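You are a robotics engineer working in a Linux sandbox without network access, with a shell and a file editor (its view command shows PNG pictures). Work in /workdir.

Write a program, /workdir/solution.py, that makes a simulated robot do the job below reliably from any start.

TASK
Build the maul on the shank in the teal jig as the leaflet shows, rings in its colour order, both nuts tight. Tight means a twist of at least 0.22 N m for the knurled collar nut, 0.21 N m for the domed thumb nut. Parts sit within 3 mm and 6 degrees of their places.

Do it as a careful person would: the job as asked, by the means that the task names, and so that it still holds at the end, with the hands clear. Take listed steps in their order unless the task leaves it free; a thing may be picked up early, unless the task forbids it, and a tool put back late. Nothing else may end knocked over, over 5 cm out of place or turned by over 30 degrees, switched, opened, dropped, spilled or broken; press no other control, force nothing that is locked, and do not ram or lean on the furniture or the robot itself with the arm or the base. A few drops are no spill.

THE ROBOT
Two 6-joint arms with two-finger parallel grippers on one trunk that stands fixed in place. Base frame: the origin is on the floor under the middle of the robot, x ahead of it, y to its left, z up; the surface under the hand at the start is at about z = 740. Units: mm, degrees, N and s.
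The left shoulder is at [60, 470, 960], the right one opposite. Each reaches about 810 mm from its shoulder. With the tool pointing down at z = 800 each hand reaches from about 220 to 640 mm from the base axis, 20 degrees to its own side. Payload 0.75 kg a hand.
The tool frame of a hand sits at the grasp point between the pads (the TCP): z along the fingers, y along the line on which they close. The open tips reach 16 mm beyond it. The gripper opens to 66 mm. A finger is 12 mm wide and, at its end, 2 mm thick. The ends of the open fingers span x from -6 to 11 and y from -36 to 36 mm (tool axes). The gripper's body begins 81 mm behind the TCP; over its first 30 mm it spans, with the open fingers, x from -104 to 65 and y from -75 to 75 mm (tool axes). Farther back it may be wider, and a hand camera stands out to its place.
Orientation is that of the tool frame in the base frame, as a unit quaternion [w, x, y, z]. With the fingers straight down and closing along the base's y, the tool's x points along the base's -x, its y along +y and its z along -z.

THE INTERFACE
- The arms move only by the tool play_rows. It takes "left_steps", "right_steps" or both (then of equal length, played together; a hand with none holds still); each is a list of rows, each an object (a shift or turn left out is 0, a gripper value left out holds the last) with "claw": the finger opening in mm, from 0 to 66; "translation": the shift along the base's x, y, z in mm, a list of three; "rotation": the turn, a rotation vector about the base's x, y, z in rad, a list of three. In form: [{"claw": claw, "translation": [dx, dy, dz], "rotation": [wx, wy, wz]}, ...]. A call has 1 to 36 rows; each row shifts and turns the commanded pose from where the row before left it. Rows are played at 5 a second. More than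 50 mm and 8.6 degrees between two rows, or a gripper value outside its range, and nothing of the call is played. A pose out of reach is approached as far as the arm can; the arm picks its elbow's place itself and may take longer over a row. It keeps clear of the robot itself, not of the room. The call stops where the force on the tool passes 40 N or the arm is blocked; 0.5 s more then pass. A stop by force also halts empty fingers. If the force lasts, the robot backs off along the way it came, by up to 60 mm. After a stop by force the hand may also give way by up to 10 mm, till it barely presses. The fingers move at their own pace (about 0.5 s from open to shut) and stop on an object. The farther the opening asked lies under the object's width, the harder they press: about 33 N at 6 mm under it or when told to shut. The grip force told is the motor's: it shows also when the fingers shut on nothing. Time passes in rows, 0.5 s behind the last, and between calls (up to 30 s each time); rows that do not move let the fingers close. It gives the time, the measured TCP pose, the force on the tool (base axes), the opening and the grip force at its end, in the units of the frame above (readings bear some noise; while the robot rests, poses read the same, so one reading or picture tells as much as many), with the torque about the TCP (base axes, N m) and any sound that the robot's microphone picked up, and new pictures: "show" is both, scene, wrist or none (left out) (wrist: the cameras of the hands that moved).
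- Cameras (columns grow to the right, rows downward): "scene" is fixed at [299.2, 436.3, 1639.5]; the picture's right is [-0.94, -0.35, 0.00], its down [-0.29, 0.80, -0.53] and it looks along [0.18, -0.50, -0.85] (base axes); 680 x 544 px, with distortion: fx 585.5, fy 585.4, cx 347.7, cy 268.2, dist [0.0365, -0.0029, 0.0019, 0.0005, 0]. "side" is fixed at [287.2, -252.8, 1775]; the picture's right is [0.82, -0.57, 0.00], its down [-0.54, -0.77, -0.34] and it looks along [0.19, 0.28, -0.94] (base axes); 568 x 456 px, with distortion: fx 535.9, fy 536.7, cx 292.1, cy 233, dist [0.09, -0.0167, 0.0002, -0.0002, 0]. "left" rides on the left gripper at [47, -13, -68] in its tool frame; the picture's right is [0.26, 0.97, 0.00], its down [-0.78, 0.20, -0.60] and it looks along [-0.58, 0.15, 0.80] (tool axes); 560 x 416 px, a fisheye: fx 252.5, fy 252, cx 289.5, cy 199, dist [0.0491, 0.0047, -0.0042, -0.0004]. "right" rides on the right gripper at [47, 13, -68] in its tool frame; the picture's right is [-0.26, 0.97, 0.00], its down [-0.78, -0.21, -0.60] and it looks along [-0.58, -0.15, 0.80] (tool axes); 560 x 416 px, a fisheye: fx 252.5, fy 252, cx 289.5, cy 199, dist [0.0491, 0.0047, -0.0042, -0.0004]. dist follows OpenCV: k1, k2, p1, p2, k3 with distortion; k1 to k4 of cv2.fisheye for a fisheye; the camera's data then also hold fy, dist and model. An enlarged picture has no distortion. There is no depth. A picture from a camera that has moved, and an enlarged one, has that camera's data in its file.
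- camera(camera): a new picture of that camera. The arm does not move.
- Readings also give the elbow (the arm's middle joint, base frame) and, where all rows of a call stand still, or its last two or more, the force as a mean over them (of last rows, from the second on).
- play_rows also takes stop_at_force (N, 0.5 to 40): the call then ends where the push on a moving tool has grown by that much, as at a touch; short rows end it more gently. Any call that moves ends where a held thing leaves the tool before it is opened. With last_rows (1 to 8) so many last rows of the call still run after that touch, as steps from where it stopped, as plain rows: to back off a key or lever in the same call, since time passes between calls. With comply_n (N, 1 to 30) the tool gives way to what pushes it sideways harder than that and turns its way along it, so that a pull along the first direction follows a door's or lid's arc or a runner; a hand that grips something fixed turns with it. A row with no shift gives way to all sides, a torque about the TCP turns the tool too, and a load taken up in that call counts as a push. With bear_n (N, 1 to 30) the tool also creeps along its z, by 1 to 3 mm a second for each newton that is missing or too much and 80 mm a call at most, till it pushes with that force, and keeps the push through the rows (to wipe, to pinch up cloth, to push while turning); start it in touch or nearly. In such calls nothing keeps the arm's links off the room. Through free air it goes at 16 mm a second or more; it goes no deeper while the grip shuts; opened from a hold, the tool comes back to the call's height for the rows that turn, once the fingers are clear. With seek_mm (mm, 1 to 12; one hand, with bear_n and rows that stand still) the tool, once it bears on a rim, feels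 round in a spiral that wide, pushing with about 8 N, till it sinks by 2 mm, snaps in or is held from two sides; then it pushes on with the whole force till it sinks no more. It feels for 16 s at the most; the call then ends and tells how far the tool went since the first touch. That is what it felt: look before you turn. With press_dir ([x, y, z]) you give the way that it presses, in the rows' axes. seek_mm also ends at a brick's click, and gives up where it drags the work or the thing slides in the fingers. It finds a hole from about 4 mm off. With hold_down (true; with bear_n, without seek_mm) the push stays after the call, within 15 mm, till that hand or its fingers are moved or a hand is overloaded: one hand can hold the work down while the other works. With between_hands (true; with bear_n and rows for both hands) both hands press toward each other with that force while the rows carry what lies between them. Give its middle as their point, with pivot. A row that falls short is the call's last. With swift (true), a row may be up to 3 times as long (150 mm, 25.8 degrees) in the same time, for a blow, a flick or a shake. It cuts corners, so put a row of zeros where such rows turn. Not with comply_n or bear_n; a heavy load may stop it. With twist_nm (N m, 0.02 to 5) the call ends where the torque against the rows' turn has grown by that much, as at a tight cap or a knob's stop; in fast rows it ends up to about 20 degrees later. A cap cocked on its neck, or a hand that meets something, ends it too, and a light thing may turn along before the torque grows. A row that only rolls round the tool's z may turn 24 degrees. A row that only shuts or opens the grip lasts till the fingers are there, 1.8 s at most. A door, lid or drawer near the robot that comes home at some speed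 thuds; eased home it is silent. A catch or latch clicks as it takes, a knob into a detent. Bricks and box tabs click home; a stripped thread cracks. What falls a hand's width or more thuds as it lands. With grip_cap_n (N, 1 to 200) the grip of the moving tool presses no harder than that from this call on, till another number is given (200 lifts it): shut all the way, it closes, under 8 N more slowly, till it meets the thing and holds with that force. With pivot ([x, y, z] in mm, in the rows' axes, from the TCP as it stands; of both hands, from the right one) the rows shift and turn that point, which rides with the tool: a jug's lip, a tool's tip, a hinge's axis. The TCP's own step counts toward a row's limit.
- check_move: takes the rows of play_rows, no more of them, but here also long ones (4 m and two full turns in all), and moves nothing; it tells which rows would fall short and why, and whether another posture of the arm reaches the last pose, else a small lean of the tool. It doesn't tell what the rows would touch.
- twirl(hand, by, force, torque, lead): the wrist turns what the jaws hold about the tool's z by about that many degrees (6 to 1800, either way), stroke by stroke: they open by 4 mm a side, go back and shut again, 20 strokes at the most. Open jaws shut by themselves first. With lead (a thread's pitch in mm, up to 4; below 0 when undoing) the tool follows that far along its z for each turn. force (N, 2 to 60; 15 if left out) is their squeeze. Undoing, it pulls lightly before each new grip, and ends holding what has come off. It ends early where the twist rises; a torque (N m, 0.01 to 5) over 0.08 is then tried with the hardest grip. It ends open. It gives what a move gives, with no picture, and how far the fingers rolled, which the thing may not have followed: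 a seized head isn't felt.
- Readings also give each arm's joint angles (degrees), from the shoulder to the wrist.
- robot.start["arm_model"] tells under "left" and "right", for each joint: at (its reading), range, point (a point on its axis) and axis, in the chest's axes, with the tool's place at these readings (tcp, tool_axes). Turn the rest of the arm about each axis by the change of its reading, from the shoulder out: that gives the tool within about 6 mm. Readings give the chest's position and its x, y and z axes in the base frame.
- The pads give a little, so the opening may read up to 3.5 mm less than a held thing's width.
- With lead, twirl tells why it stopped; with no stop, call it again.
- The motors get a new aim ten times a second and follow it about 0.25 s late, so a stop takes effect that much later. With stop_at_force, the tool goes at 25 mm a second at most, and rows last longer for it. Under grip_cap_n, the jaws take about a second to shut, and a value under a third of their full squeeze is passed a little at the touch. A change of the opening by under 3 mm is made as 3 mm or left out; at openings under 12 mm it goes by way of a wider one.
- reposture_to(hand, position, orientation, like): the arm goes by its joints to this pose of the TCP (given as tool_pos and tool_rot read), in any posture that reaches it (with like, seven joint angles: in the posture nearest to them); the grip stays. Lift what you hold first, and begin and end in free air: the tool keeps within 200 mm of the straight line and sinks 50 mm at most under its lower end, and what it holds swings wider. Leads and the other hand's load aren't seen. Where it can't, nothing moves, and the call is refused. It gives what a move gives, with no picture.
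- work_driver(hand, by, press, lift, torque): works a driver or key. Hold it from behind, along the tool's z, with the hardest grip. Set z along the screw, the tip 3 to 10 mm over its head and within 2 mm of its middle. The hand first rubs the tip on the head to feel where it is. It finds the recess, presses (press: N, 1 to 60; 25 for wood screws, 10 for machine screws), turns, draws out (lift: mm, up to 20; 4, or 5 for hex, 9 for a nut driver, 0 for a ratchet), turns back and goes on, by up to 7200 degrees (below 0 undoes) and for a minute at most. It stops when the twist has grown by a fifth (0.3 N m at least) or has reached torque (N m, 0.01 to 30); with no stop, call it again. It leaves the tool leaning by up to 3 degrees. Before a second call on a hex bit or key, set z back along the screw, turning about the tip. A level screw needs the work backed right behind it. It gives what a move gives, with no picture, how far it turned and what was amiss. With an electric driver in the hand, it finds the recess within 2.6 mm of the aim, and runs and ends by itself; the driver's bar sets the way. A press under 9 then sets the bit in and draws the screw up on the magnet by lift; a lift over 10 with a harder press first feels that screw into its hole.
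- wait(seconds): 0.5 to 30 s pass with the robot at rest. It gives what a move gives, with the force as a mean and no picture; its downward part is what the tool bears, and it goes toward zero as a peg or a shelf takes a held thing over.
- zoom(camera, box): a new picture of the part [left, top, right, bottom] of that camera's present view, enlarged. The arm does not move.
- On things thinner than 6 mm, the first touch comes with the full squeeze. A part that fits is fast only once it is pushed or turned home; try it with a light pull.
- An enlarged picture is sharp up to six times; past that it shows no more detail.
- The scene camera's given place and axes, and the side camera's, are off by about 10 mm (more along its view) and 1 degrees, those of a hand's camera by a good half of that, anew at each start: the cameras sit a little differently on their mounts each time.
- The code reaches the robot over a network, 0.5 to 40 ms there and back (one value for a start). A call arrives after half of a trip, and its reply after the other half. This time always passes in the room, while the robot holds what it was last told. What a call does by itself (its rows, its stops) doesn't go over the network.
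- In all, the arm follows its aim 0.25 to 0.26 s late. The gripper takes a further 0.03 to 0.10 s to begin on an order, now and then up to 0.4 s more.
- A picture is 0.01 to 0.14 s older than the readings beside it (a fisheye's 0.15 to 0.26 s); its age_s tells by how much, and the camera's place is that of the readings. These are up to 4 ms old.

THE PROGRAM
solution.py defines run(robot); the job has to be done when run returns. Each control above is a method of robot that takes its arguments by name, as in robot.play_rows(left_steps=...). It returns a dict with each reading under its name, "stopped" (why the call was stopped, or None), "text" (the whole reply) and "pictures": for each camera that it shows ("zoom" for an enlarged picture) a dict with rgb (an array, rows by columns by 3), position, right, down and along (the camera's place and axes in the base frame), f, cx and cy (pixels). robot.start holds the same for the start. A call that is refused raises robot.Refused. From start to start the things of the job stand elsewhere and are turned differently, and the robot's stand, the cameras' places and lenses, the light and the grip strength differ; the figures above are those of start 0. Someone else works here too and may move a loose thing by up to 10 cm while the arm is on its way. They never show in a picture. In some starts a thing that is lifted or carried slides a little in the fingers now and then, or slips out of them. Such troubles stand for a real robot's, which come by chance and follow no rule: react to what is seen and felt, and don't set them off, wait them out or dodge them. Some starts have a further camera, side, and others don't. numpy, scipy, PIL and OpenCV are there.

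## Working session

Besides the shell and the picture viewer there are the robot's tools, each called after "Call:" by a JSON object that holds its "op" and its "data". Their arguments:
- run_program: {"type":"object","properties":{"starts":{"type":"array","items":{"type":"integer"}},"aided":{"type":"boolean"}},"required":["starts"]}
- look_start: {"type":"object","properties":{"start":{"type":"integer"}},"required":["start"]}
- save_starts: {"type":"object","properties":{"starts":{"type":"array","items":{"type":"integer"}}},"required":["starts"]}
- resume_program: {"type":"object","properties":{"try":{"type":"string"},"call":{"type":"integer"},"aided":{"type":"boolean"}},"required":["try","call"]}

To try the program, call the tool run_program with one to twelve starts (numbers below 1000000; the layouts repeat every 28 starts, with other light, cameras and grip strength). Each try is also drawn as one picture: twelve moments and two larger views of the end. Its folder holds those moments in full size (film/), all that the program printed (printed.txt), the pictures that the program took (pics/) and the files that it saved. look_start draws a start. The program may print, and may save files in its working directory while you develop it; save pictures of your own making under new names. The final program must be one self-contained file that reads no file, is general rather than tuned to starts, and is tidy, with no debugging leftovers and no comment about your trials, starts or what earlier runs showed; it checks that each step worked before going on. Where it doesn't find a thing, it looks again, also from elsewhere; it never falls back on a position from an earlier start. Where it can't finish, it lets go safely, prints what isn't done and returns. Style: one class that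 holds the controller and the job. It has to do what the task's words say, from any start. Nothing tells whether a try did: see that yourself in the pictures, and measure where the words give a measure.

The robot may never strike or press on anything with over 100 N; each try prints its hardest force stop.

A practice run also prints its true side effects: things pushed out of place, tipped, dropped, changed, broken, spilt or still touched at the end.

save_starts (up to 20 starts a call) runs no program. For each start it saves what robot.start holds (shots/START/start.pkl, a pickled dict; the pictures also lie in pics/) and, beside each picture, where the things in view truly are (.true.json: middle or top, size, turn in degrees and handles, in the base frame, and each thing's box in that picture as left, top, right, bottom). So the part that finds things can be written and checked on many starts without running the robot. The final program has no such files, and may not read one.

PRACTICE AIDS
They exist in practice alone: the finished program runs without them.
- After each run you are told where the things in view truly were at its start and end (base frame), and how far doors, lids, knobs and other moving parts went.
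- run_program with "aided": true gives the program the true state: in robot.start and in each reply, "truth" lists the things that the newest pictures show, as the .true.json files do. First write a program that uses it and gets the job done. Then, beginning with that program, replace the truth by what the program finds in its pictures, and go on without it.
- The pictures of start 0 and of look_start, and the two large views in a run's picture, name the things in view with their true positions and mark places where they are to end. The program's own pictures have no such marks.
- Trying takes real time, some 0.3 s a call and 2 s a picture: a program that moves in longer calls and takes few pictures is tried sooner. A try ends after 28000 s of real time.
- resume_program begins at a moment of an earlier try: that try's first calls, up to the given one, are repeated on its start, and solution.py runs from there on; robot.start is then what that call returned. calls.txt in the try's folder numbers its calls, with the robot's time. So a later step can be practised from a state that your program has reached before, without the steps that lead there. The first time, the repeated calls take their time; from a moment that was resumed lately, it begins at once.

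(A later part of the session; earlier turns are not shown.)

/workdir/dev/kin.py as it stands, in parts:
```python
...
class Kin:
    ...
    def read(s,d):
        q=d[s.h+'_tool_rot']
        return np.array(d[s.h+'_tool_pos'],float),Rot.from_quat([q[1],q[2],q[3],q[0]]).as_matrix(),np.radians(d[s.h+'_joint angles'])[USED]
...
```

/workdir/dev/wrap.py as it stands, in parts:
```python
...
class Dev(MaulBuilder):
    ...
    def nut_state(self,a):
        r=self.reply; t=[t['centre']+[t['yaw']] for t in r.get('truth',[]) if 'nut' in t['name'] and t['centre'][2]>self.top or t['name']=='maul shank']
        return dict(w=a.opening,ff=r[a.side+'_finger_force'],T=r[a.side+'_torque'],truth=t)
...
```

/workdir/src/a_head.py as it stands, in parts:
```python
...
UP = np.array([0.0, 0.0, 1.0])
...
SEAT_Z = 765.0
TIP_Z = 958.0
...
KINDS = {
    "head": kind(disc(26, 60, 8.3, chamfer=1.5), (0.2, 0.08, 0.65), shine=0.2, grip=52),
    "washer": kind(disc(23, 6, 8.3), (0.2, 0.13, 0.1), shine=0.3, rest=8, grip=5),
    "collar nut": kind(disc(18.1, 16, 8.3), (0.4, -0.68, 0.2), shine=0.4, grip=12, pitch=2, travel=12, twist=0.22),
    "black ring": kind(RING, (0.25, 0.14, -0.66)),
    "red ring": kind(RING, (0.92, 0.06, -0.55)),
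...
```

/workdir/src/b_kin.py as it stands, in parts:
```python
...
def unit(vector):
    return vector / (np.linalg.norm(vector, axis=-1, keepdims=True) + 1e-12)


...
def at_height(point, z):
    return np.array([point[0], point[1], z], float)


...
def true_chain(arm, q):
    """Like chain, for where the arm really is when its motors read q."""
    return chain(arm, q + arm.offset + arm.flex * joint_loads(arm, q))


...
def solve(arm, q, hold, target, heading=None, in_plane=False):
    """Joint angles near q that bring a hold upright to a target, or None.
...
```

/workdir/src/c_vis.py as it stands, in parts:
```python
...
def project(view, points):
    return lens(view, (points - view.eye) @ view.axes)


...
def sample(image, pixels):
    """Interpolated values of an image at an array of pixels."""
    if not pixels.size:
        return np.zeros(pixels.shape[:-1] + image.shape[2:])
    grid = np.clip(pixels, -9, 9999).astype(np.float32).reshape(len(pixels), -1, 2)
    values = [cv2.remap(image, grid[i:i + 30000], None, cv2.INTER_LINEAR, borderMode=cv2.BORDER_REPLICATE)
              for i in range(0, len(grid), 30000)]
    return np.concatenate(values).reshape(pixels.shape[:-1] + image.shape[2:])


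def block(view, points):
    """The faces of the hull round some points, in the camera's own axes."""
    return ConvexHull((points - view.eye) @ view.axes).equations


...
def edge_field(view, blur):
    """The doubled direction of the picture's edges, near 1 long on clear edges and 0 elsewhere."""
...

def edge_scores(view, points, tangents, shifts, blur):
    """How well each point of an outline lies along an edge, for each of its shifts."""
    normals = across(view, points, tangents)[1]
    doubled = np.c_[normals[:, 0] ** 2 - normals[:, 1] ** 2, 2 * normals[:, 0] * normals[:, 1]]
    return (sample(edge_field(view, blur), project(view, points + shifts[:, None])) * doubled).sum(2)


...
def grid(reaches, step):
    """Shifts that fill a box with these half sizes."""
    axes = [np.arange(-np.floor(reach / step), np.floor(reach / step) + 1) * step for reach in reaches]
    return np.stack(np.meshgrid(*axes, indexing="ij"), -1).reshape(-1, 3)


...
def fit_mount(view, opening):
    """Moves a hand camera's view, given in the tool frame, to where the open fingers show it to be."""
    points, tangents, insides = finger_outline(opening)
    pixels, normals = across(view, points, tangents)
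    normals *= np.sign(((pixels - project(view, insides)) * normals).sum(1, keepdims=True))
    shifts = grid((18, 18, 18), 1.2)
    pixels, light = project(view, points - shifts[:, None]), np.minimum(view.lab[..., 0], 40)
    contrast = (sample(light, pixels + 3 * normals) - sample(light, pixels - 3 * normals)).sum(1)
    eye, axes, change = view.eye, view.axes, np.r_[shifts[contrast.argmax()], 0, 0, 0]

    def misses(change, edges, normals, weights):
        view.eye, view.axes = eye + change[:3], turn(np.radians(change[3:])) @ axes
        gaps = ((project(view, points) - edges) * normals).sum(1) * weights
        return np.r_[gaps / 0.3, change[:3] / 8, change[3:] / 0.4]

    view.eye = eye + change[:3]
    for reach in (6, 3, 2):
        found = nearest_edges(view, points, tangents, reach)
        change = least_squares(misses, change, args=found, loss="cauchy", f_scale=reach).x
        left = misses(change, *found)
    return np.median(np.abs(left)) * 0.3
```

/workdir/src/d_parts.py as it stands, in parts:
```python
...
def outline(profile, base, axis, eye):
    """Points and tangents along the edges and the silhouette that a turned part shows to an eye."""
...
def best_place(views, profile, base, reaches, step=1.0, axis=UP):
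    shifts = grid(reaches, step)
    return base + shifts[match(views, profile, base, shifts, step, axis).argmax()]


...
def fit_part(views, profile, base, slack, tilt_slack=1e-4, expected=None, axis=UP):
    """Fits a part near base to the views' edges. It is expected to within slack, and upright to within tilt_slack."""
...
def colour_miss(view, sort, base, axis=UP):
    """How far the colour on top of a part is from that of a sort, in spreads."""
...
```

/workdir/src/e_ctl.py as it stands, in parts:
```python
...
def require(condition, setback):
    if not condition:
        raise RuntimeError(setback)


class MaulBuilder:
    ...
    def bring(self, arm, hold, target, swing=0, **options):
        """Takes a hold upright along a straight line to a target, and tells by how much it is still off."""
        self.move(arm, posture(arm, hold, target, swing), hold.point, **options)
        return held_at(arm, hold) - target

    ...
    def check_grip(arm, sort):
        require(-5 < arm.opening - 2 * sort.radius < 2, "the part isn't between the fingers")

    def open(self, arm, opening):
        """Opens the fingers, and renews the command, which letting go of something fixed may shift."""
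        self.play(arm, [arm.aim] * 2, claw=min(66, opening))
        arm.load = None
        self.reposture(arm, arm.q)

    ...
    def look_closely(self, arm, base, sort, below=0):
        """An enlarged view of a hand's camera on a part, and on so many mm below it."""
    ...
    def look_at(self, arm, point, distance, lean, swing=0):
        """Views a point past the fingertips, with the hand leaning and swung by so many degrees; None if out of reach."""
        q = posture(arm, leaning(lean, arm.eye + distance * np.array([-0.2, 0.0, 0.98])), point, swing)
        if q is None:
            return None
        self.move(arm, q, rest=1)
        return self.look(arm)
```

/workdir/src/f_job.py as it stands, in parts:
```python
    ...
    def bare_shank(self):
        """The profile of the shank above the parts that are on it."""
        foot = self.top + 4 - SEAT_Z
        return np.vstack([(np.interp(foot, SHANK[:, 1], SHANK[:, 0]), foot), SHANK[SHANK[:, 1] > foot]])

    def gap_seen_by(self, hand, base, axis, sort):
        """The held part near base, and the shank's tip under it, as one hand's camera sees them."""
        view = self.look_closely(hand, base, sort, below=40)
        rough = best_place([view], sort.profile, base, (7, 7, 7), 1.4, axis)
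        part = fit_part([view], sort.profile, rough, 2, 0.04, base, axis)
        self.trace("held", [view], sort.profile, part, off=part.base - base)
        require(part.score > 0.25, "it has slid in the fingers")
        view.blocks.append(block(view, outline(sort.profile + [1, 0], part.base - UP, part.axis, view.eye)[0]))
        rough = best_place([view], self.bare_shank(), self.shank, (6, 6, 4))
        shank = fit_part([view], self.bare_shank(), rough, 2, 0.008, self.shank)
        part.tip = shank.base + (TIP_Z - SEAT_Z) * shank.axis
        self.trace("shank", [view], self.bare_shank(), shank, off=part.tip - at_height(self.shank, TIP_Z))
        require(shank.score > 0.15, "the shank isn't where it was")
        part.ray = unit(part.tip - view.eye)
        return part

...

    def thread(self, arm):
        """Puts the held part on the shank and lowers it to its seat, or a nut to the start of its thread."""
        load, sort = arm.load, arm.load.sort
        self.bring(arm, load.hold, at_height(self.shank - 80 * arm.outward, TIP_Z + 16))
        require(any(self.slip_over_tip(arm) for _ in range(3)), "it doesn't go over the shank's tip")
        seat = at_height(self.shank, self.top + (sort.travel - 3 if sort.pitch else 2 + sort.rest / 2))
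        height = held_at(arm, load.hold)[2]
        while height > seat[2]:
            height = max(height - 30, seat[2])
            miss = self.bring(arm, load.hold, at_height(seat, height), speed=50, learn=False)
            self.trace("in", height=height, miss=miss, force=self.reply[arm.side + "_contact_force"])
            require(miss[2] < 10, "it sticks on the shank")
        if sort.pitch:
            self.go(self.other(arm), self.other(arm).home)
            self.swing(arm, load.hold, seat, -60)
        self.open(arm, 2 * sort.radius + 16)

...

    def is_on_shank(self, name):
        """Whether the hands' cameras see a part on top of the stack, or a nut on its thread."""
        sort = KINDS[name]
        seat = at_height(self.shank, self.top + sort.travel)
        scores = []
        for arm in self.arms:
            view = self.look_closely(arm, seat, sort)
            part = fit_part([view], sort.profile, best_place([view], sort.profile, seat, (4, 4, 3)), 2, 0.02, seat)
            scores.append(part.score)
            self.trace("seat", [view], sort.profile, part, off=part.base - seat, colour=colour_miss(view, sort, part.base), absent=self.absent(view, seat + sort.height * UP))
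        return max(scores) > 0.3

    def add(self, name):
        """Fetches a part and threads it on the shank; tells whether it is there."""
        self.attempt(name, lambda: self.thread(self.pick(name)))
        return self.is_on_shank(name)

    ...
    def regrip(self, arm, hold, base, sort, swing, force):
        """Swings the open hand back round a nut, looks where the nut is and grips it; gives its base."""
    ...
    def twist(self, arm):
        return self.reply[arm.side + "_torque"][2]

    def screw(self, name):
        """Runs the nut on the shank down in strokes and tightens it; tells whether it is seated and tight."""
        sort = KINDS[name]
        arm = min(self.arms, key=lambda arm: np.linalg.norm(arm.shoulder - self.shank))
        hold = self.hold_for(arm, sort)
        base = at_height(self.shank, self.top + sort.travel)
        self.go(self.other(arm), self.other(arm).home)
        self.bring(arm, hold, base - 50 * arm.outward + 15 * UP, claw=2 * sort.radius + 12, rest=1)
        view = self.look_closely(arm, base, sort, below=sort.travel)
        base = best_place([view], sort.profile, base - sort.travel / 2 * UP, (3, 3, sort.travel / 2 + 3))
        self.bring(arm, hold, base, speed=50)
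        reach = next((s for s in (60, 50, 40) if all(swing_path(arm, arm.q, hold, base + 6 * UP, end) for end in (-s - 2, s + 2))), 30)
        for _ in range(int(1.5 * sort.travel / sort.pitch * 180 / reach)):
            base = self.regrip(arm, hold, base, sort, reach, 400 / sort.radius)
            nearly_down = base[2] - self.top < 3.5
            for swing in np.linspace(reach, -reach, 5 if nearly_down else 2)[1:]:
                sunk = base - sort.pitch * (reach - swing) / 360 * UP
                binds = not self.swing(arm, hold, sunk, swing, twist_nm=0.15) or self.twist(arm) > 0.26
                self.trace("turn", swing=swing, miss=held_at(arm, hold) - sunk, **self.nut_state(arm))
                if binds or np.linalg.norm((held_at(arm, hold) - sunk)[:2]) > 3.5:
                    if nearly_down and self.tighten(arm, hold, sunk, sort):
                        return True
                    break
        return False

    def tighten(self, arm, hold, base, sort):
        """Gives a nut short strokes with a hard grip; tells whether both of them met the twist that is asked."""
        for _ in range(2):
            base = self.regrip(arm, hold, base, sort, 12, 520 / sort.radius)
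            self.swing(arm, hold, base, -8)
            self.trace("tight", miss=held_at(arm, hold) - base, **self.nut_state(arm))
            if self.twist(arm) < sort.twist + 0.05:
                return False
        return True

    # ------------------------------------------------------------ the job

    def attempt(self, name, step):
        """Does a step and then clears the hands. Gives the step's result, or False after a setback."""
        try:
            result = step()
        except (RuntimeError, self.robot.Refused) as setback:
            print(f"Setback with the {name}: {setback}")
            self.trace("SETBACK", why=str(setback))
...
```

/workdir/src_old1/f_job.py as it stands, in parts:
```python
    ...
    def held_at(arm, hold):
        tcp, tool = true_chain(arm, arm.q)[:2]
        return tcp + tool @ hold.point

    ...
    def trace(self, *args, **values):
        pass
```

View /workdir/dev/m.png

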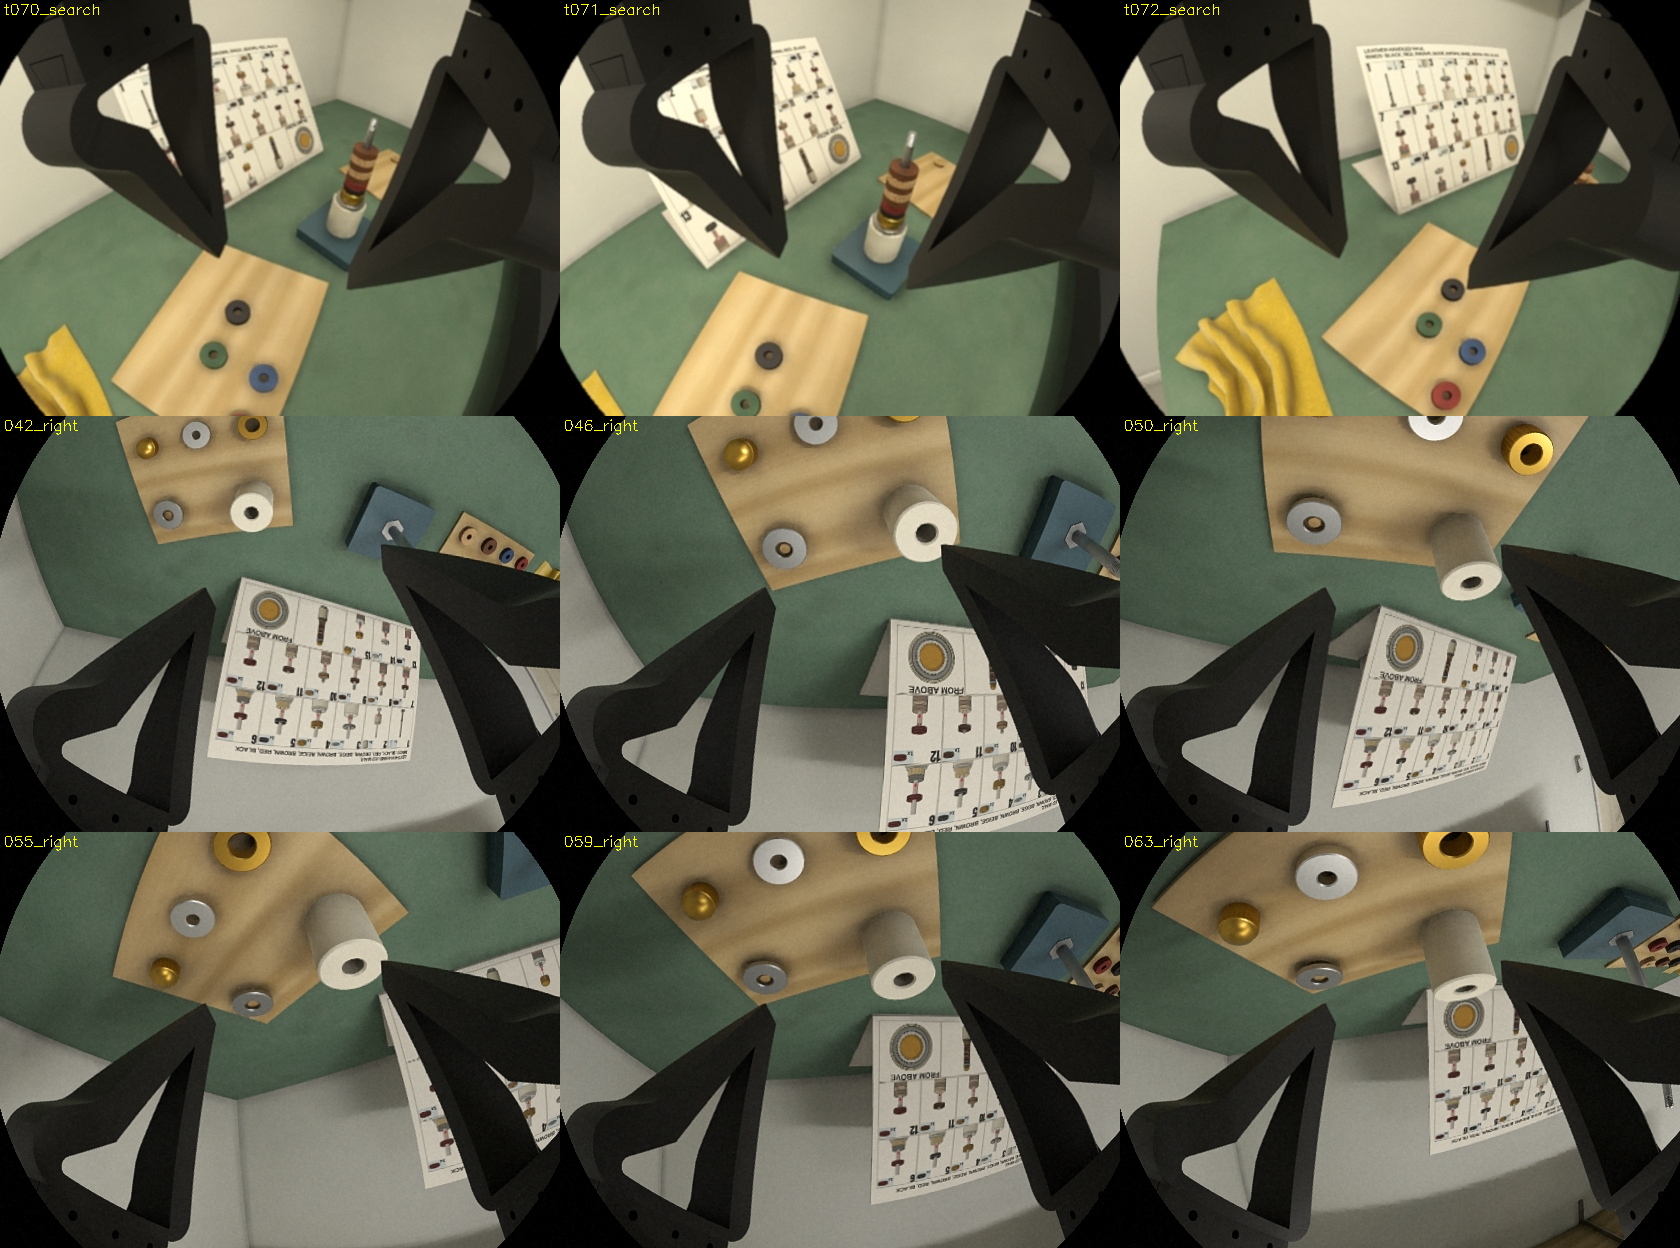

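```bash
cd /workdir && python3 - <<'E'
def sub(path,*pairs):
    s=open(path).read()
    for a,b in pairs:
        assert s.count(a)==1,(path,a,s.count(a))
        s=s.replace(a,b)
    open(path,'w').write(s)
def between(path,a,b,new):
    s=open(path).read(); i=s.index(a); j=s.index(b,i); open(path,'w').write(s[:i]+new+s[j:])
open('dev/ed.py','w').write('''def sub(path,*pairs):
    s=open(path).read()
    for a,b in pairs:
        assert s.count(a)==1,(path,a,s.count(a))
        s=s.replace(a,b)
    open(path,'w').write(s)
def between(path,a,b,new):
    s=open(path).read(); i=s.index(a); j=s.index(b,i) if b else len(s); open(path,'w').write(s[:i]+new+s[j:])
''')
sub('src/e_ctl.py',("np.array([-0.2, 0.0, 0.98])","np.array([-0.31, 0.0, 0.95])"))
sub('src/c_vis.py',('''    return (sample(edge_field(view, blur), project(view, points + shifts[:, None])) * doubled).sum(2)
''','''    return np.vstack([(sample(edge_field(view, blur), project(view, points + some[:, None])) * doubled).sum(2)
                      for some in batches(shifts)])
'''),('''def edge_scores(''','''def batches(shifts):
    return np.array_split(shifts, len(shifts) // 500 + 1)


def edge_scores('''),
('''    grid = np.clip(pixels, -9, 9999).astype(np.float32).reshape(len(pixels), -1, 2)
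    values = [cv2.remap(image, grid[i:i + 30000], None, cv2.INTER_LINEAR, borderMode=cv2.BORDER_REPLICATE)
              for i in range(0, len(grid), 30000)]
    return np.concatenate(values).reshape(pixels.shape[:-1] + image.shape[2:])
''','''    places = np.clip(pixels, -9, 9999).astype(np.float32).reshape(len(pixels), -1, 2)
    values = cv2.remap(image, places, None, cv2.INTER_LINEAR, borderMode=cv2.BORDER_REPLICATE)
    return values.reshape(pixels.shape[:-1] + image.shape[2:])
'''),
('''    shifts = grid((18, 18, 18), 1.2)
    pixels, light = project(view, points - shifts[:, None]), np.minimum(view.lab[..., 0], 40)
    contrast = (sample(light, pixels + 3 * normals) - sample(light, pixels - 3 * normals)).sum(1)
    eye, axes, change = view.eye, view.axes, np.r_[shifts[contrast.argmax()], 0, 0, 0]
''','''    shifts, light, contrasts = grid((18, 18, 18), 1.2), np.minimum(view.lab[..., 0], 40), []
    for some in batches(shifts):
        pixels = project(view, points - some[:, None])
        contrasts.extend((sample(light, pixels + 3 * normals) - sample(light, pixels - 3 * normals)).sum(1))
    eye, axes, change = view.eye, view.axes, np.r_[shifts[np.argmax(contrasts)], 0, 0, 0]
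'''))
between('src/f_job.py','    def gap_seen_by(','    def thread(','''    def see_held(self, hand, base, axis, sort):
        """The held part near base as one hand's camera sees it, and that view."""
        view = self.look_closely(hand, base, sort, below=40)
        rough = best_place([view], sort.profile, base, (7, 7, 7), 1.4, axis)
        part = fit_part([view], sort.profile, rough, 2, 0.04, base, axis)
        self.trace("held", [view], sort.profile, part, off=part.base - base)
        require(part.score > 0.3, "it has slid in the fingers")
        return part, view

    def see_tip(self, view, part, sort):
        """The shank's tip in a view that shows a held part over it."""
        view.blocks.append(block(view, outline(sort.profile + [1, 0], part.base - UP, part.axis, view.eye)[0]))
        rough = best_place([view], self.bare_shank(), self.shank, (6, 6, 4))
        shank = fit_part([view], self.bare_shank(), rough, 2, 0.008, self.shank)
        self.trace("shank", [view], self.bare_shank(), shank, off=shank.base + (TIP_Z - SEAT_Z) * shank.axis - at_height(self.shank, TIP_Z))
        require(shank.score > 0.15, "the shank isn't where it was")
        return shank.base + (TIP_Z - SEAT_Z) * shank.axis

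    def measure(self, arm):
        """Finds how the part sits in the hand. Gives the place of the shank's tip as this arm reckons it,
        and by how much the other arm's camera sees things elsewhere."""
        load = arm.load
        tcp, tool = true_chain(arm, arm.q)[:2]
        own, own_view = self.see_held(arm, held_at(arm, load.hold), tool @ load.hold.up, load.sort)
        other, other_view = self.see_held(self.other(arm), own.base, own.axis, load.sort)
        load.hold = Record(point=(own.base - tcp) @ tool, up=own.axis @ tool)
        shift = other.base - own.base
        tips = self.see_tip(own_view, own, load.sort), self.see_tip(other_view, other, load.sort) - shift
        sideways = [unit(np.cross(UP, own.base - view.eye)) for view in (own_view, other_view)]
        return np.linalg.solve(sideways + [UP], [sideways[0] @ tips[0], sideways[1] @ tips[1], tips[1][2]]), shift

    def slip_over_tip(self, arm):
        """Centres the held part over the shank and lowers it a little way; tells whether it went on."""
        load, sort = arm.load, arm.load.sort
        self.bring(arm, load.hold, at_height(self.shank, TIP_Z + 15), speed=100, rest=1)
        self.check_grip(arm, sort)
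        tip, shift = self.measure(arm)
        self.trace("tip", tip=tip, shift=shift)
        self.shank = at_height(tip, SEAT_Z)
        for tries_left in (2, 1, 0):
            miss = self.bring(arm, load.hold, tip + 5 * UP, speed=20)
            self.trace("over", miss=miss)
            if np.linalg.norm(miss[:2]) < 1.2 or not tries_left:
                break
            self.bring(arm, load.hold, tip + 14 * UP, speed=40)
        miss = self.bring(arm, load.hold, tip - min(11, TIP_Z + 4 - self.top - sort.travel) * UP, speed=20, learn=False, rest=1)
        part = self.see_held(self.other(arm), held_at(arm, load.hold) + shift, UP, sort)[0]
        self.trace("on", miss=miss, depth=(tip + shift - part.base)[2], force=self.reply[arm.side + "_contact_force"])
        return (tip + shift - part.base)[2] > 1.7

''')
between('src/f_job.py','    def is_on_shank(','    def add(','''    def is_on_shank(self, name):
        """Whether a hand's camera sees a part on top of the stack, or a nut at the start of its thread."""
        sort = KINDS[name]
        seat = at_height(self.shank, self.top + sort.travel)
        for arm in self.arms:
            view = self.look_closely(arm, seat, sort)
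            part = fit_part([view], sort.profile, best_place([view], sort.profile, seat, (4, 4, 3)), 2, 0.02, seat)
            self.trace("seat", [view], sort.profile, part, off=part.base - seat, colour=colour_miss(view, sort, part.base))
            if part.score > 0.38 and abs(part.base[2] - seat[2]) < 3:
                return True
        return False

''')
between('src/f_job.py','    def tighten(','    # ------------------------------------------------------------ the job','''    def tighten(self, arm, hold, base, sort):
        """Turns a seated nut on in small steps with the hardest grip; tells whether it twice bore the twist asked.
        The pads may slip over the knurl, so the highest twist of a stroke counts."""
        for _ in range(2):
            base = self.regrip(arm, hold, base, sort, 21, 200)
            twists = []
            for swing in range(18, -22, -3):
                self.swing(arm, hold, base, swing)
                twists.append(self.twist(arm))
                self.trace("step", miss=held_at(arm, hold) - base, **self.nut_state(arm))
                if twists[-1] > sort.twist + 0.18:
                    break
            self.trace("tight", twists=twists)
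            if max(twists) < sort.twist + 0.06:
                return False
        return True

''')
E
grep -h " seat " runs/019_start[789]/trace.txt | sed -E 's/.*off=\[[^ ]* [^ ]* ([^]]*)\].*/\1/' | tr '\n' ' '; dev/mk full
```

```text
2.36 1.09 1.32 0.86 0.58 -0.10 1.98 0.86 1.97 0.76 2.05 0.71 1.87 0.55 1.92 0.86 2.24 0.72 2.20 0.82 2.05 0.72 1.71 0.69 1.63 0.62 1.64 0.33 0.28 2.77 0.14 2.23 -1.24 1.57 0.18 2.36 0.17 2.39 -0.08 2.15 -0.30 2.31 0.03 2.64 0.24 2.28 0.09 2.36 0.05 2.39 -0.25 2.47 -0.22 2.18 -0.30 2.32 -0.47 1.47 -0.53 1.22 -1.42 0.73 -0.09 1.51 -0.52 1.72 -0.38 1.61 -0.70 1.99 -0.82 1.77 -0.27 1.90 0.20 1.57 -0.76 1.46 -0.73 1.69 -0.38 1.40 -1.13 1.18 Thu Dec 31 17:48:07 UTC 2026
```

```bash
cd /workdir && python3 - <<'E'
import sys; sys.path.insert(0,'dev')
from ed import *
sub('src/f_job.py',("seat, (4, 4, 3)), 2, 0.02, seat)","seat, (5, 5, 4)), 2, 0.02, seat)"),("abs(part.base[2] - seat[2]) < 3:","abs(part.base[2] - seat[2]) < 5:"),
("""            nearly_down = base[2] - self.top < 3.5
            for swing in np.linspace(reach, -reach, 5 if nearly_down else 2)[1:]:""","""            gap = base[2] - self.top
            for swing in np.linspace(reach, -reach, 4 if gap < 3 else 2)[1:]:"""),("if nearly_down and self.tighten","if gap < 5 and self.tighten"))
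E
dev/mk full
```

```text
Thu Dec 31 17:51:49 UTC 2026
```

Call:
{"op": "run_program", "data": {"starts": [10,11,12,13,14,15,16,17], "aided": true}}

```text
start 10: the program ran to its end; ended at 1255 s after 681 calls; force stops 0; side effects: none; picture: runs/021_start10/film.png
truly, at the start (base frame, mm): maul head middle [589.0, -259.0, 776.0], turned 72.0 degrees; steel head washer middle [549.0, -381.0, 757.0], turned 72.0 degrees; black leather ring middle [552.0, 130.0, 751.0], turned 82.0 degrees; red leather ring middle [503.0, 267.0, 751.0], turned 82.0 degrees; brown leather ring middle [625.0, 186.0, 751.0], turned 82.0 degrees; beige leather ring middle [478.0, 74.0, 751.0], turned 82.0 degrees; brown leather ring middle [569.0, 259.0, 751.0], turned 82.0 degrees; beige leather ring middle [617.0, 121.0, 751.0], turned 82.0 degrees; brown leather ring middle [486.0, 138.0, 751.0], turned 82.0 degrees; red leather ring middle [543.0, 65.0, 751.0], turned 82.0 degrees; black leather ring middle [634.0, 250.0, 751.0], turned 82.0 degrees; pommel ring middle [475.0, -285.0, 750.0], turned 72.0 degrees; knurled collar nut middle [497.0, -217.0, 754.0], turned 72.0 degrees; domed thumb nut middle [454.0, -352.0, 756.0], turned 72.0 degrees; maul shank middle [515.0, -80.0, 856.0], turned -90.0 degrees; maul jig middle [515.0, -80.0, 752.0], turned -90.0 degrees
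truly, at the end (base frame, mm): maul head middle [515.0, -80.0, 795.0], turned 88.0 degrees; steel head washer middle [515.0, -80.0, 828.0], turned 101.0 degrees; black leather ring middle [515.0, -80.0, 852.0], turned 61.0 degrees; red leather ring middle [515.0, -80.0, 862.0], turned 48.0 degrees; brown leather ring middle [515.0, -80.0, 912.0], turned 47.0 degrees; beige leather ring middle [515.0, -80.0, 882.0], turned 64.0 degrees; brown leather ring middle [515.0, -80.0, 872.0], turned 45.0 degrees; beige leather ring middle [515.0, -80.0, 902.0], turned 43.0 degrees; brown leather ring middle [515.0, -80.0, 892.0], turned 57.0 degrees; red leather ring middle [515.0, -80.0, 922.0], turned 52.0 degrees; black leather ring middle [515.0, -80.0, 932.0], turned 31.0 degrees; pommel ring middle [515.0, -80.0, 941.0], turned 67.0 degrees; knurled collar nut middle [515.0, -80.0, 839.0], turned 77.0 degrees; domed thumb nut middle [515.0, -80.0, 956.0], turned 77.0 degrees; blue leather ring middle [495.0, 203.0, 751.0], turned 82.0 degrees; maul parts board middle [522.0, -299.0, 748.0], turned -108.0 degrees
DONE

start 11: the program ran to its end; ended at 1363 s after 715 calls; force stops 0; side effects: none; picture: runs/021_start11/film.png
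truly, at the start (base frame, mm): maul head middle [570.0, -236.0, 776.0], turned 104.0 degrees; steel head washer middle [600.0, -361.0, 757.0], turned 104.0 degrees; black leather ring middle [525.0, 133.0, 751.0], turned 84.0 degrees; red leather ring middle [473.0, 270.0, 751.0], turned 84.0 degrees; brown leather ring middle [597.0, 191.0, 751.0], turned 84.0 degrees; beige leather ring middle [452.0, 76.0, 751.0], turned 84.0 degrees; brown leather ring middle [539.0, 263.0, 751.0], turned 84.0 degrees; beige leather ring middle [590.0, 126.0, 751.0], turned 84.0 degrees; brown leather ring middle [459.0, 141.0, 751.0], turned 84.0 degrees; red leather ring middle [518.0, 69.0, 751.0], turned 84.0 degrees; black leather ring middle [604.0, 256.0, 751.0], turned 84.0 degrees; pommel ring middle [487.0, -318.0, 750.0], turned 104.0 degrees; knurled collar nut middle [470.0, -248.0, 754.0], turned 104.0 degrees; domed thumb nut middle [503.0, -386.0, 756.0], turned 104.0 degrees; maul shank middle [515.0, -80.0, 856.0], turned -90.0 degrees; blue leather ring middle [466.0, 205.0, 751.0], turned 84.0 degrees
truly, at the end (base frame, mm): maul head middle [515.0, -80.0, 795.0], turned 116.0 degrees; steel head washer middle [515.0, -80.0, 828.0], turned 130.0 degrees; black leather ring middle [515.0, -80.0, 932.0], turned 67.0 degrees; red leather ring middle [515.0, -80.0, 862.0], turned 53.0 degrees; brown leather ring middle [515.0, -80.0, 912.0], turned 45.0 degrees; beige leather ring middle [515.0, -80.0, 882.0], turned 68.0 degrees; brown leather ring middle [515.0, -80.0, 872.0], turned 48.0 degrees; beige leather ring middle [515.0, -80.0, 902.0], turned 51.0 degrees; brown leather ring middle [515.0, -80.0, 892.0], turned 62.0 degrees; red leather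 ring middle [515.0, -80.0, 922.0], turned 59.0 degrees; black leather ring middle [515.0, -80.0, 852.0], turned 51.0 degrees; pommel ring middle [515.0, -80.0, 941.0], turned 101.0 degrees; knurled collar nut middle [515.0, -80.0, 839.0], turned 105.0 degrees; domed thumb nut middle [515.0, -80.0, 956.0], turned 114.0 degrees; blue leather ring middle [466.0, 205.0, 751.0], turned 84.0 degrees; maul parts board middle [535.0, -307.0, 748.0], turned -76.0 degrees
Setback with the collar nut: stopped in row 7 (right hand): the held thing left the tool; the commanded pose is now the measured one
Setback with the pommel: it isn't where it was
DONE

start 12: the program ran to its end; ended at 1228 s after 682 calls; force stops 0; side effects: none; picture: runs/021_start12/film.png
truly, at the start (base frame, mm): maul head middle [532.0, -287.0, 776.0], turned 111.0 degrees; steel head washer middle [577.0, -407.0, 757.0], turned 111.0 degrees; black leather ring middle [539.0, 139.0, 751.0], turned 92.0 degrees; red leather ring middle [469.0, 267.0, 751.0], turned 92.0 degrees; brown leather ring middle [603.0, 206.0, 751.0], turned 92.0 degrees; beige leather ring middle [475.0, 72.0, 751.0], turned 92.0 degrees; brown leather ring middle [535.0, 269.0, 751.0], turned 92.0 degrees; beige leather ring middle [605.0, 141.0, 751.0], turned 92.0 degrees; brown leather ring middle [473.0, 137.0, 751.0], turned 92.0 degrees; red leather ring middle [541.0, 74.0, 751.0], turned 92.0 degrees; black leather ring middle [601.0, 271.0, 751.0], turned 92.0 degrees; pommel ring middle [459.0, -378.0, 750.0], turned 111.0 degrees; knurled collar nut middle [434.0, -311.0, 754.0], turned 111.0 degrees; domed thumb nut middle [484.0, -444.0, 756.0], turned 111.0 degrees; blue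 leather ring middle [471.0, 202.0, 751.0], turned 92.0 degrees; maul shank middle [515.0, -80.0, 856.0], turned -90.0 degrees
truly, at the end (base frame, mm): maul head middle [515.0, -80.0, 795.0], turned 124.0 degrees; steel head washer middle [515.0, -80.0, 828.0], turned 141.0 degrees; black leather ring middle [515.0, -80.0, 932.0], turned 62.0 degrees; red leather ring middle [515.0, -80.0, 862.0], turned 62.0 degrees; brown leather ring middle [515.0, -80.0, 912.0], turned 56.0 degrees; beige leather ring middle [515.0, -80.0, 882.0], turned 78.0 degrees; brown leather ring middle [515.0, -80.0, 872.0], turned 58.0 degrees; beige leather ring middle [515.0, -80.0, 902.0], turned 65.0 degrees; brown leather ring middle [515.0, -80.0, 892.0], turned 72.0 degrees; red leather ring middle [515.0, -80.0, 922.0], turned 68.0 degrees; black leather ring middle [515.0, -79.0, 852.0], turned 58.0 degrees; pommel ring middle [515.0, -80.0, 941.0], turned 123.0 degrees; knurled collar nut middle [515.0, -80.0, 839.0], turned 110.0 degrees; domed thumb nut middle [515.0, -80.0, 956.0], turned 125.0 degrees; blue leather ring middle [471.0, 202.0, 751.0], turned 92.0 degrees; maul parts board middle [506.0, -360.0, 748.0], turned -69.0 degrees
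DONE

start 13: the program ran to its end; ended at 1360 s after 724 calls; force stops 0; side effects: none; picture: runs/021_start13/film.png
truly, at the start (base frame, mm): maul head middle [593.0, -306.0, 776.0], turned 91.0 degrees; steel head washer middle [595.0, -434.0, 757.0], turned 91.0 degrees; black leather ring middle [508.0, 126.0, 751.0], turned 78.0 degrees; red leather ring middle [470.0, 267.0, 751.0], turned 78.0 degrees; brown leather ring middle [586.0, 176.0, 751.0], turned 78.0 degrees; beige leather ring middle [430.0, 76.0, 751.0], turned 78.0 degrees; brown leather ring middle [535.0, 254.0, 751.0], turned 78.0 degrees; beige leather ring middle [573.0, 113.0, 751.0], turned 78.0 degrees; brown leather ring middle [444.0, 140.0, 751.0], turned 78.0 degrees; red leather ring middle [495.0, 63.0, 751.0], turned 78.0 degrees; black leather ring middle [599.0, 240.0, 751.0], turned 78.0 degrees; pommel ring middle [494.0, -368.0, 750.0], turned 91.0 degrees; knurled collar nut middle [493.0, -296.0, 754.0], turned 91.0 degrees; domed thumb nut middle [495.0, -438.0, 756.0], turned 91.0 degrees; blue leather ring middle [457.0, 203.0, 751.0], turned 78.0 degrees; maul shank middle [515.0, -80.0, 856.0], turned -90.0 degrees
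truly, at the end (base frame, mm): maul head middle [515.0, -80.0, 795.0], turned 112.0 degrees; steel head washer middle [515.0, -80.0, 828.0], turned 127.0 degrees; black leather ring middle [515.0, -80.0, 852.0], turned 45.0 degrees; red leather ring middle [515.0, -80.0, 862.0], turned 46.0 degrees; brown leather ring middle [515.0, -80.0, 912.0], turned 37.0 degrees; beige leather ring middle [515.0, -80.0, 882.0], turned 61.0 degrees; brown leather ring middle [515.0, -80.0, 872.0], turned 42.0 degrees; beige leather ring middle [515.0, -80.0, 902.0], turned 45.0 degrees; brown leather ring middle [515.0, -80.0, 892.0], turned 53.0 degrees; red leather ring middle [515.0, -80.0, 922.0], turned 49.0 degrees; black leather ring middle [515.0, -80.0, 932.0], turned 27.0 degrees; pommel ring middle [515.0, -80.0, 941.0], turned 99.0 degrees; knurled collar nut middle [515.0, -80.0, 839.0], turned 104.0 degrees; domed thumb nut middle [515.0, -80.0, 956.0], turned 105.0 degrees; blue leather ring middle [457.0, 203.0, 751.0], turned 78.0 degrees; green leather ring middle [522.0, 190.0, 751.0], turned 78.0 degrees
Setback with the pommel: it has slid in the fingers
Setback with the pommel: it isn't where it was
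DONE

start 14: the program ran to its end; ended at 1239 s after 672 calls; force stops 0; side effects: none; picture: runs/021_start14/film.png
truly, at the start (base frame, mm): maul head middle [597.0, -327.0, 776.0], turned 73.0 degrees; steel head washer middle [559.0, -450.0, 757.0], turned 73.0 degrees; black leather ring middle [556.0, 136.0, 751.0], turned 106.0 degrees; red leather ring middle [457.0, 243.0, 751.0], turned 106.0 degrees; brown leather ring middle [602.0, 217.0, 751.0], turned 106.0 degrees; beige leather ring middle [510.0, 56.0, 751.0], turned 106.0 degrees; brown leather ring middle [520.0, 261.0, 751.0], turned 106.0 degrees; beige leather ring middle [619.0, 154.0, 751.0], turned 106.0 degrees; brown leather ring middle [492.0, 118.0, 751.0], turned 106.0 degrees; red leather ring middle [574.0, 74.0, 751.0], turned 106.0 degrees; black leather ring middle [584.0, 279.0, 751.0], turned 106.0 degrees; pommel ring middle [484.0, -355.0, 750.0], turned 73.0 degrees; knurled collar nut middle [505.0, -286.0, 754.0], turned 73.0 degrees; domed thumb nut middle [463.0, -422.0, 756.0], turned 73.0 degrees; blue leather ring middle [475.0, 181.0, 751.0], turned 106.0 degrees; maul shank middle [515.0, -80.0, 856.0], turned -90.0 degrees
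truly, at the end (base frame, mm): maul head middle [515.0, -80.0, 795.0], turned 96.0 degrees; steel head washer middle [515.0, -80.0, 828.0], turned 111.0 degrees; black leather ring middle [515.0, -80.0, 932.0], turned 68.0 degrees; red leather ring middle [515.0, -80.0, 862.0], turned 79.0 degrees; brown leather ring middle [515.0, -80.0, 912.0], turned 67.0 degrees; beige leather ring middle [515.0, -80.0, 902.0], turned 86.0 degrees; brown leather ring middle [515.0, -80.0, 892.0], turned 69.0 degrees; beige leather ring middle [515.0, -80.0, 882.0], turned 75.0 degrees; brown leather ring middle [515.0, -80.0, 872.0], turned 86.0 degrees; red leather ring middle [515.0, -80.0, 922.0], turned 79.0 degrees; black leather ring middle [515.0, -80.0, 852.0], turned 71.0 degrees; pommel ring middle [515.0, -80.0, 941.0], turned 87.0 degrees; knurled collar nut middle [515.0, -80.0, 839.0], turned 77.0 degrees; domed thumb nut middle [515.0, -80.0, 956.0], turned 93.0 degrees; blue leather ring middle [475.0, 181.0, 751.0], turned 106.0 degrees; maul parts board middle [531.0, -370.0, 748.0], turned -107.0 degrees
DONE

start 15: the program ran to its end; ended at 1283 s after 680 calls; force stops 0; side effects: none; picture: runs/021_start15/film.png
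truly, at the start (base frame, mm): maul head middle [529.0, -269.0, 776.0], turned 110.0 degrees; steel head washer middle [572.0, -390.0, 757.0], turned 110.0 degrees; black leather ring middle [525.0, 135.0, 751.0], turned 96.0 degrees; red leather ring middle [446.0, 257.0, 751.0], turned 96.0 degrees; brown leather ring middle [584.0, 207.0, 751.0], turned 96.0 degrees; beige leather ring middle [467.0, 63.0, 751.0], turned 96.0 degrees; brown leather ring middle [511.0, 264.0, 751.0], turned 96.0 degrees; beige leather ring middle [591.0, 142.0, 751.0], turned 96.0 degrees; brown leather ring middle [460.0, 128.0, 751.0], turned 96.0 degrees; red leather ring middle [532.0, 70.0, 751.0], turned 96.0 degrees; black leather ring middle [577.0, 271.0, 751.0], turned 96.0 degrees; pommel ring middle [455.0, -359.0, 750.0], turned 110.0 degrees; knurled collar nut middle [431.0, -291.0, 754.0], turned 110.0 degrees; domed thumb nut middle [478.0, -425.0, 756.0], turned 110.0 degrees; maul shank middle [515.0, -80.0, 856.0], turned -90.0 degrees; blue leather ring middle [453.0, 192.0, 751.0], turned 96.0 degrees
truly, at the end (base frame, mm): maul head middle [515.0, -80.0, 795.0], turned 124.0 degrees; steel head washer middle [515.0, -80.0, 828.0], turned 138.0 degrees; black leather ring middle [515.0, -80.0, 932.0], turned 66.0 degrees; red leather ring middle [515.0, -80.0, 862.0], turned 70.0 degrees; brown leather ring middle [515.0, -80.0, 892.0], turned 63.0 degrees; beige leather ring middle [515.0, -80.0, 882.0], turned 83.0 degrees; brown leather ring middle [515.0, -80.0, 872.0], turned 64.0 degrees; beige leather ring middle [515.0, -80.0, 902.0], turned 67.0 degrees; brown leather ring middle [515.0, -80.0, 912.0], turned 74.0 degrees; red leather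 ring middle [515.0, -80.0, 922.0], turned 71.0 degrees; black leather ring middle [515.0, -80.0, 852.0], turned 63.0 degrees; pommel ring middle [515.0, -80.0, 941.0], turned 117.0 degrees; knurled collar nut middle [515.0, -80.0, 839.0], turned 112.0 degrees; domed thumb nut middle [515.0, -80.0, 956.0], turned 118.0 degrees; blue leather ring middle [453.0, 192.0, 751.0], turned 96.0 degrees; maul parts board middle [502.0, -342.0, 748.0], turned -70.0 degrees
DONE

start 16: the program ran to its end; ended at 1038 s after 546 calls; force stops 0; side effects: none; picture: runs/021_start16/film.png
truly, at the start (base frame, mm): maul head middle [592.0, -302.0, 776.0], turned 72.0 degrees; steel head washer middle [552.0, -424.0, 757.0], turned 72.0 degrees; black leather ring middle [562.0, 127.0, 751.0], turned 94.0 degrees; red leather ring middle [487.0, 252.0, 751.0], turned 94.0 degrees; brown leather ring middle [623.0, 197.0, 751.0], turned 94.0 degrees; beige leather ring middle [502.0, 57.0, 751.0], turned 94.0 degrees; brown leather ring middle [552.0, 257.0, 751.0], turned 94.0 degrees; beige leather ring middle [628.0, 132.0, 751.0], turned 94.0 degrees; brown leather ring middle [497.0, 122.0, 751.0], turned 94.0 degrees; red leather ring middle [567.0, 62.0, 751.0], turned 94.0 degrees; black leather ring middle [618.0, 262.0, 751.0], turned 94.0 degrees; pommel ring middle [478.0, -328.0, 750.0], turned 72.0 degrees; knurled collar nut middle [501.0, -260.0, 754.0], turned 72.0 degrees; domed thumb nut middle [456.0, -395.0, 756.0], turned 72.0 degrees; maul shank middle [515.0, -80.0, 856.0], turned -90.0 degrees; maul jig middle [515.0, -80.0, 752.0], turned -90.0 degrees
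truly, at the end (base frame, mm): maul head middle [515.0, -80.0, 795.0], turned 93.0 degrees; steel head washer middle [515.0, -80.0, 828.0], turned 105.0 degrees; black leather ring middle [515.0, -80.0, 922.0], turned 83.0 degrees; red leather ring middle [515.0, -80.0, 862.0], turned 87.0 degrees; brown leather ring middle [515.0, -80.0, 902.0], turned 73.0 degrees; beige leather ring middle [515.0, -79.0, 872.0], turned 91.0 degrees; brown leather ring middle [608.0, 250.0, 751.0], turned 90.0 degrees; beige leather ring middle [515.0, -80.0, 892.0], turned 77.0 degrees; brown leather ring middle [515.0, -79.0, 882.0], turned 94.0 degrees; red leather ring middle [515.0, -79.0, 912.0], turned 87.0 degrees; black leather ring middle [515.0, -80.0, 852.0], turned 67.0 degrees; pommel ring middle [515.0, -80.0, 931.0], turned 86.0 degrees; knurled collar nut middle [515.0, -80.0, 839.0], turned 76.0 degrees; domed thumb nut middle [457.0, -395.0, 756.0], turned 72.0 degrees; yellow duster middle [541.0, 434.0, 750.0], its own corners [[682.0, 357.0, 741.0], [617.0, 542.0, 741.0], [438.0, 536.0, 743.0], [431.0, 359.0, 741.0]], 58% lying open; maul parts board middle [526.0, -346.0, 748.0], turned -108.0 degrees
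Setback with the brown ring: it isn't where it was
Setback with the pommel: it has slid in the fingers
FAILED KeyError('yaw')

start 17: the program ran to its end; ended at 1291 s after 688 calls; force stops 0; side effects: none; picture: runs/021_start17/film.png
truly, at the start (base frame, mm): maul head middle [593.0, -262.0, 776.0], turned 84.0 degrees; steel head washer middle [581.0, -389.0, 757.0], turned 84.0 degrees; black leather ring middle [540.0, 133.0, 751.0], turned 90.0 degrees; red leather ring middle [474.0, 263.0, 751.0], turned 90.0 degrees; brown leather ring middle [606.0, 198.0, 751.0], turned 90.0 degrees; beige leather ring middle [474.0, 68.0, 751.0], turned 90.0 degrees; brown leather ring middle [540.0, 263.0, 751.0], turned 90.0 degrees; beige leather ring middle [606.0, 133.0, 751.0], turned 90.0 degrees; brown leather ring middle [474.0, 133.0, 751.0], turned 90.0 degrees; red leather ring middle [540.0, 68.0, 751.0], turned 90.0 degrees; black leather ring middle [606.0, 263.0, 751.0], turned 90.0 degrees; pommel ring middle [488.0, -312.0, 750.0], turned 84.0 degrees; knurled collar nut middle [495.0, -240.0, 754.0], turned 84.0 degrees; domed thumb nut middle [481.0, -382.0, 756.0], turned 84.0 degrees; maul shank middle [515.0, -80.0, 856.0], turned -90.0 degrees; maul jig middle [515.0, -80.0, 752.0], turned -90.0 degrees
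truly, at the end (base frame, mm): maul head middle [515.0, -80.0, 795.0], turned 100.0 degrees; steel head washer middle [515.0, -80.0, 828.0], turned 111.0 degrees; black leather ring middle [515.0, -80.0, 932.0], turned 62.0 degrees; red leather ring middle [515.0, -80.0, 862.0], turned 63.0 degrees; brown leather ring middle [515.0, -80.0, 912.0], turned 51.0 degrees; beige leather ring middle [515.0, -80.0, 882.0], turned 78.0 degrees; brown leather ring middle [515.0, -80.0, 872.0], turned 58.0 degrees; beige leather ring middle [515.0, -80.0, 902.0], turned 62.0 degrees; brown leather ring middle [515.0, -80.0, 892.0], turned 72.0 degrees; red leather ring middle [515.0, -80.0, 922.0], turned 71.0 degrees; black leather ring middle [515.0, -80.0, 852.0], turned 57.0 degrees; pommel ring middle [515.0, -80.0, 941.0], turned 88.0 degrees; knurled collar nut middle [515.0, -80.0, 839.0], turned 80.0 degrees; domed thumb nut middle [515.0, -80.0, 956.0], turned 90.0 degrees; blue leather ring middle [474.0, 197.0, 751.0], turned 90.0 degrees; maul parts board middle [537.0, -317.0, 748.0], turned -96.0 degrees
DONE
```

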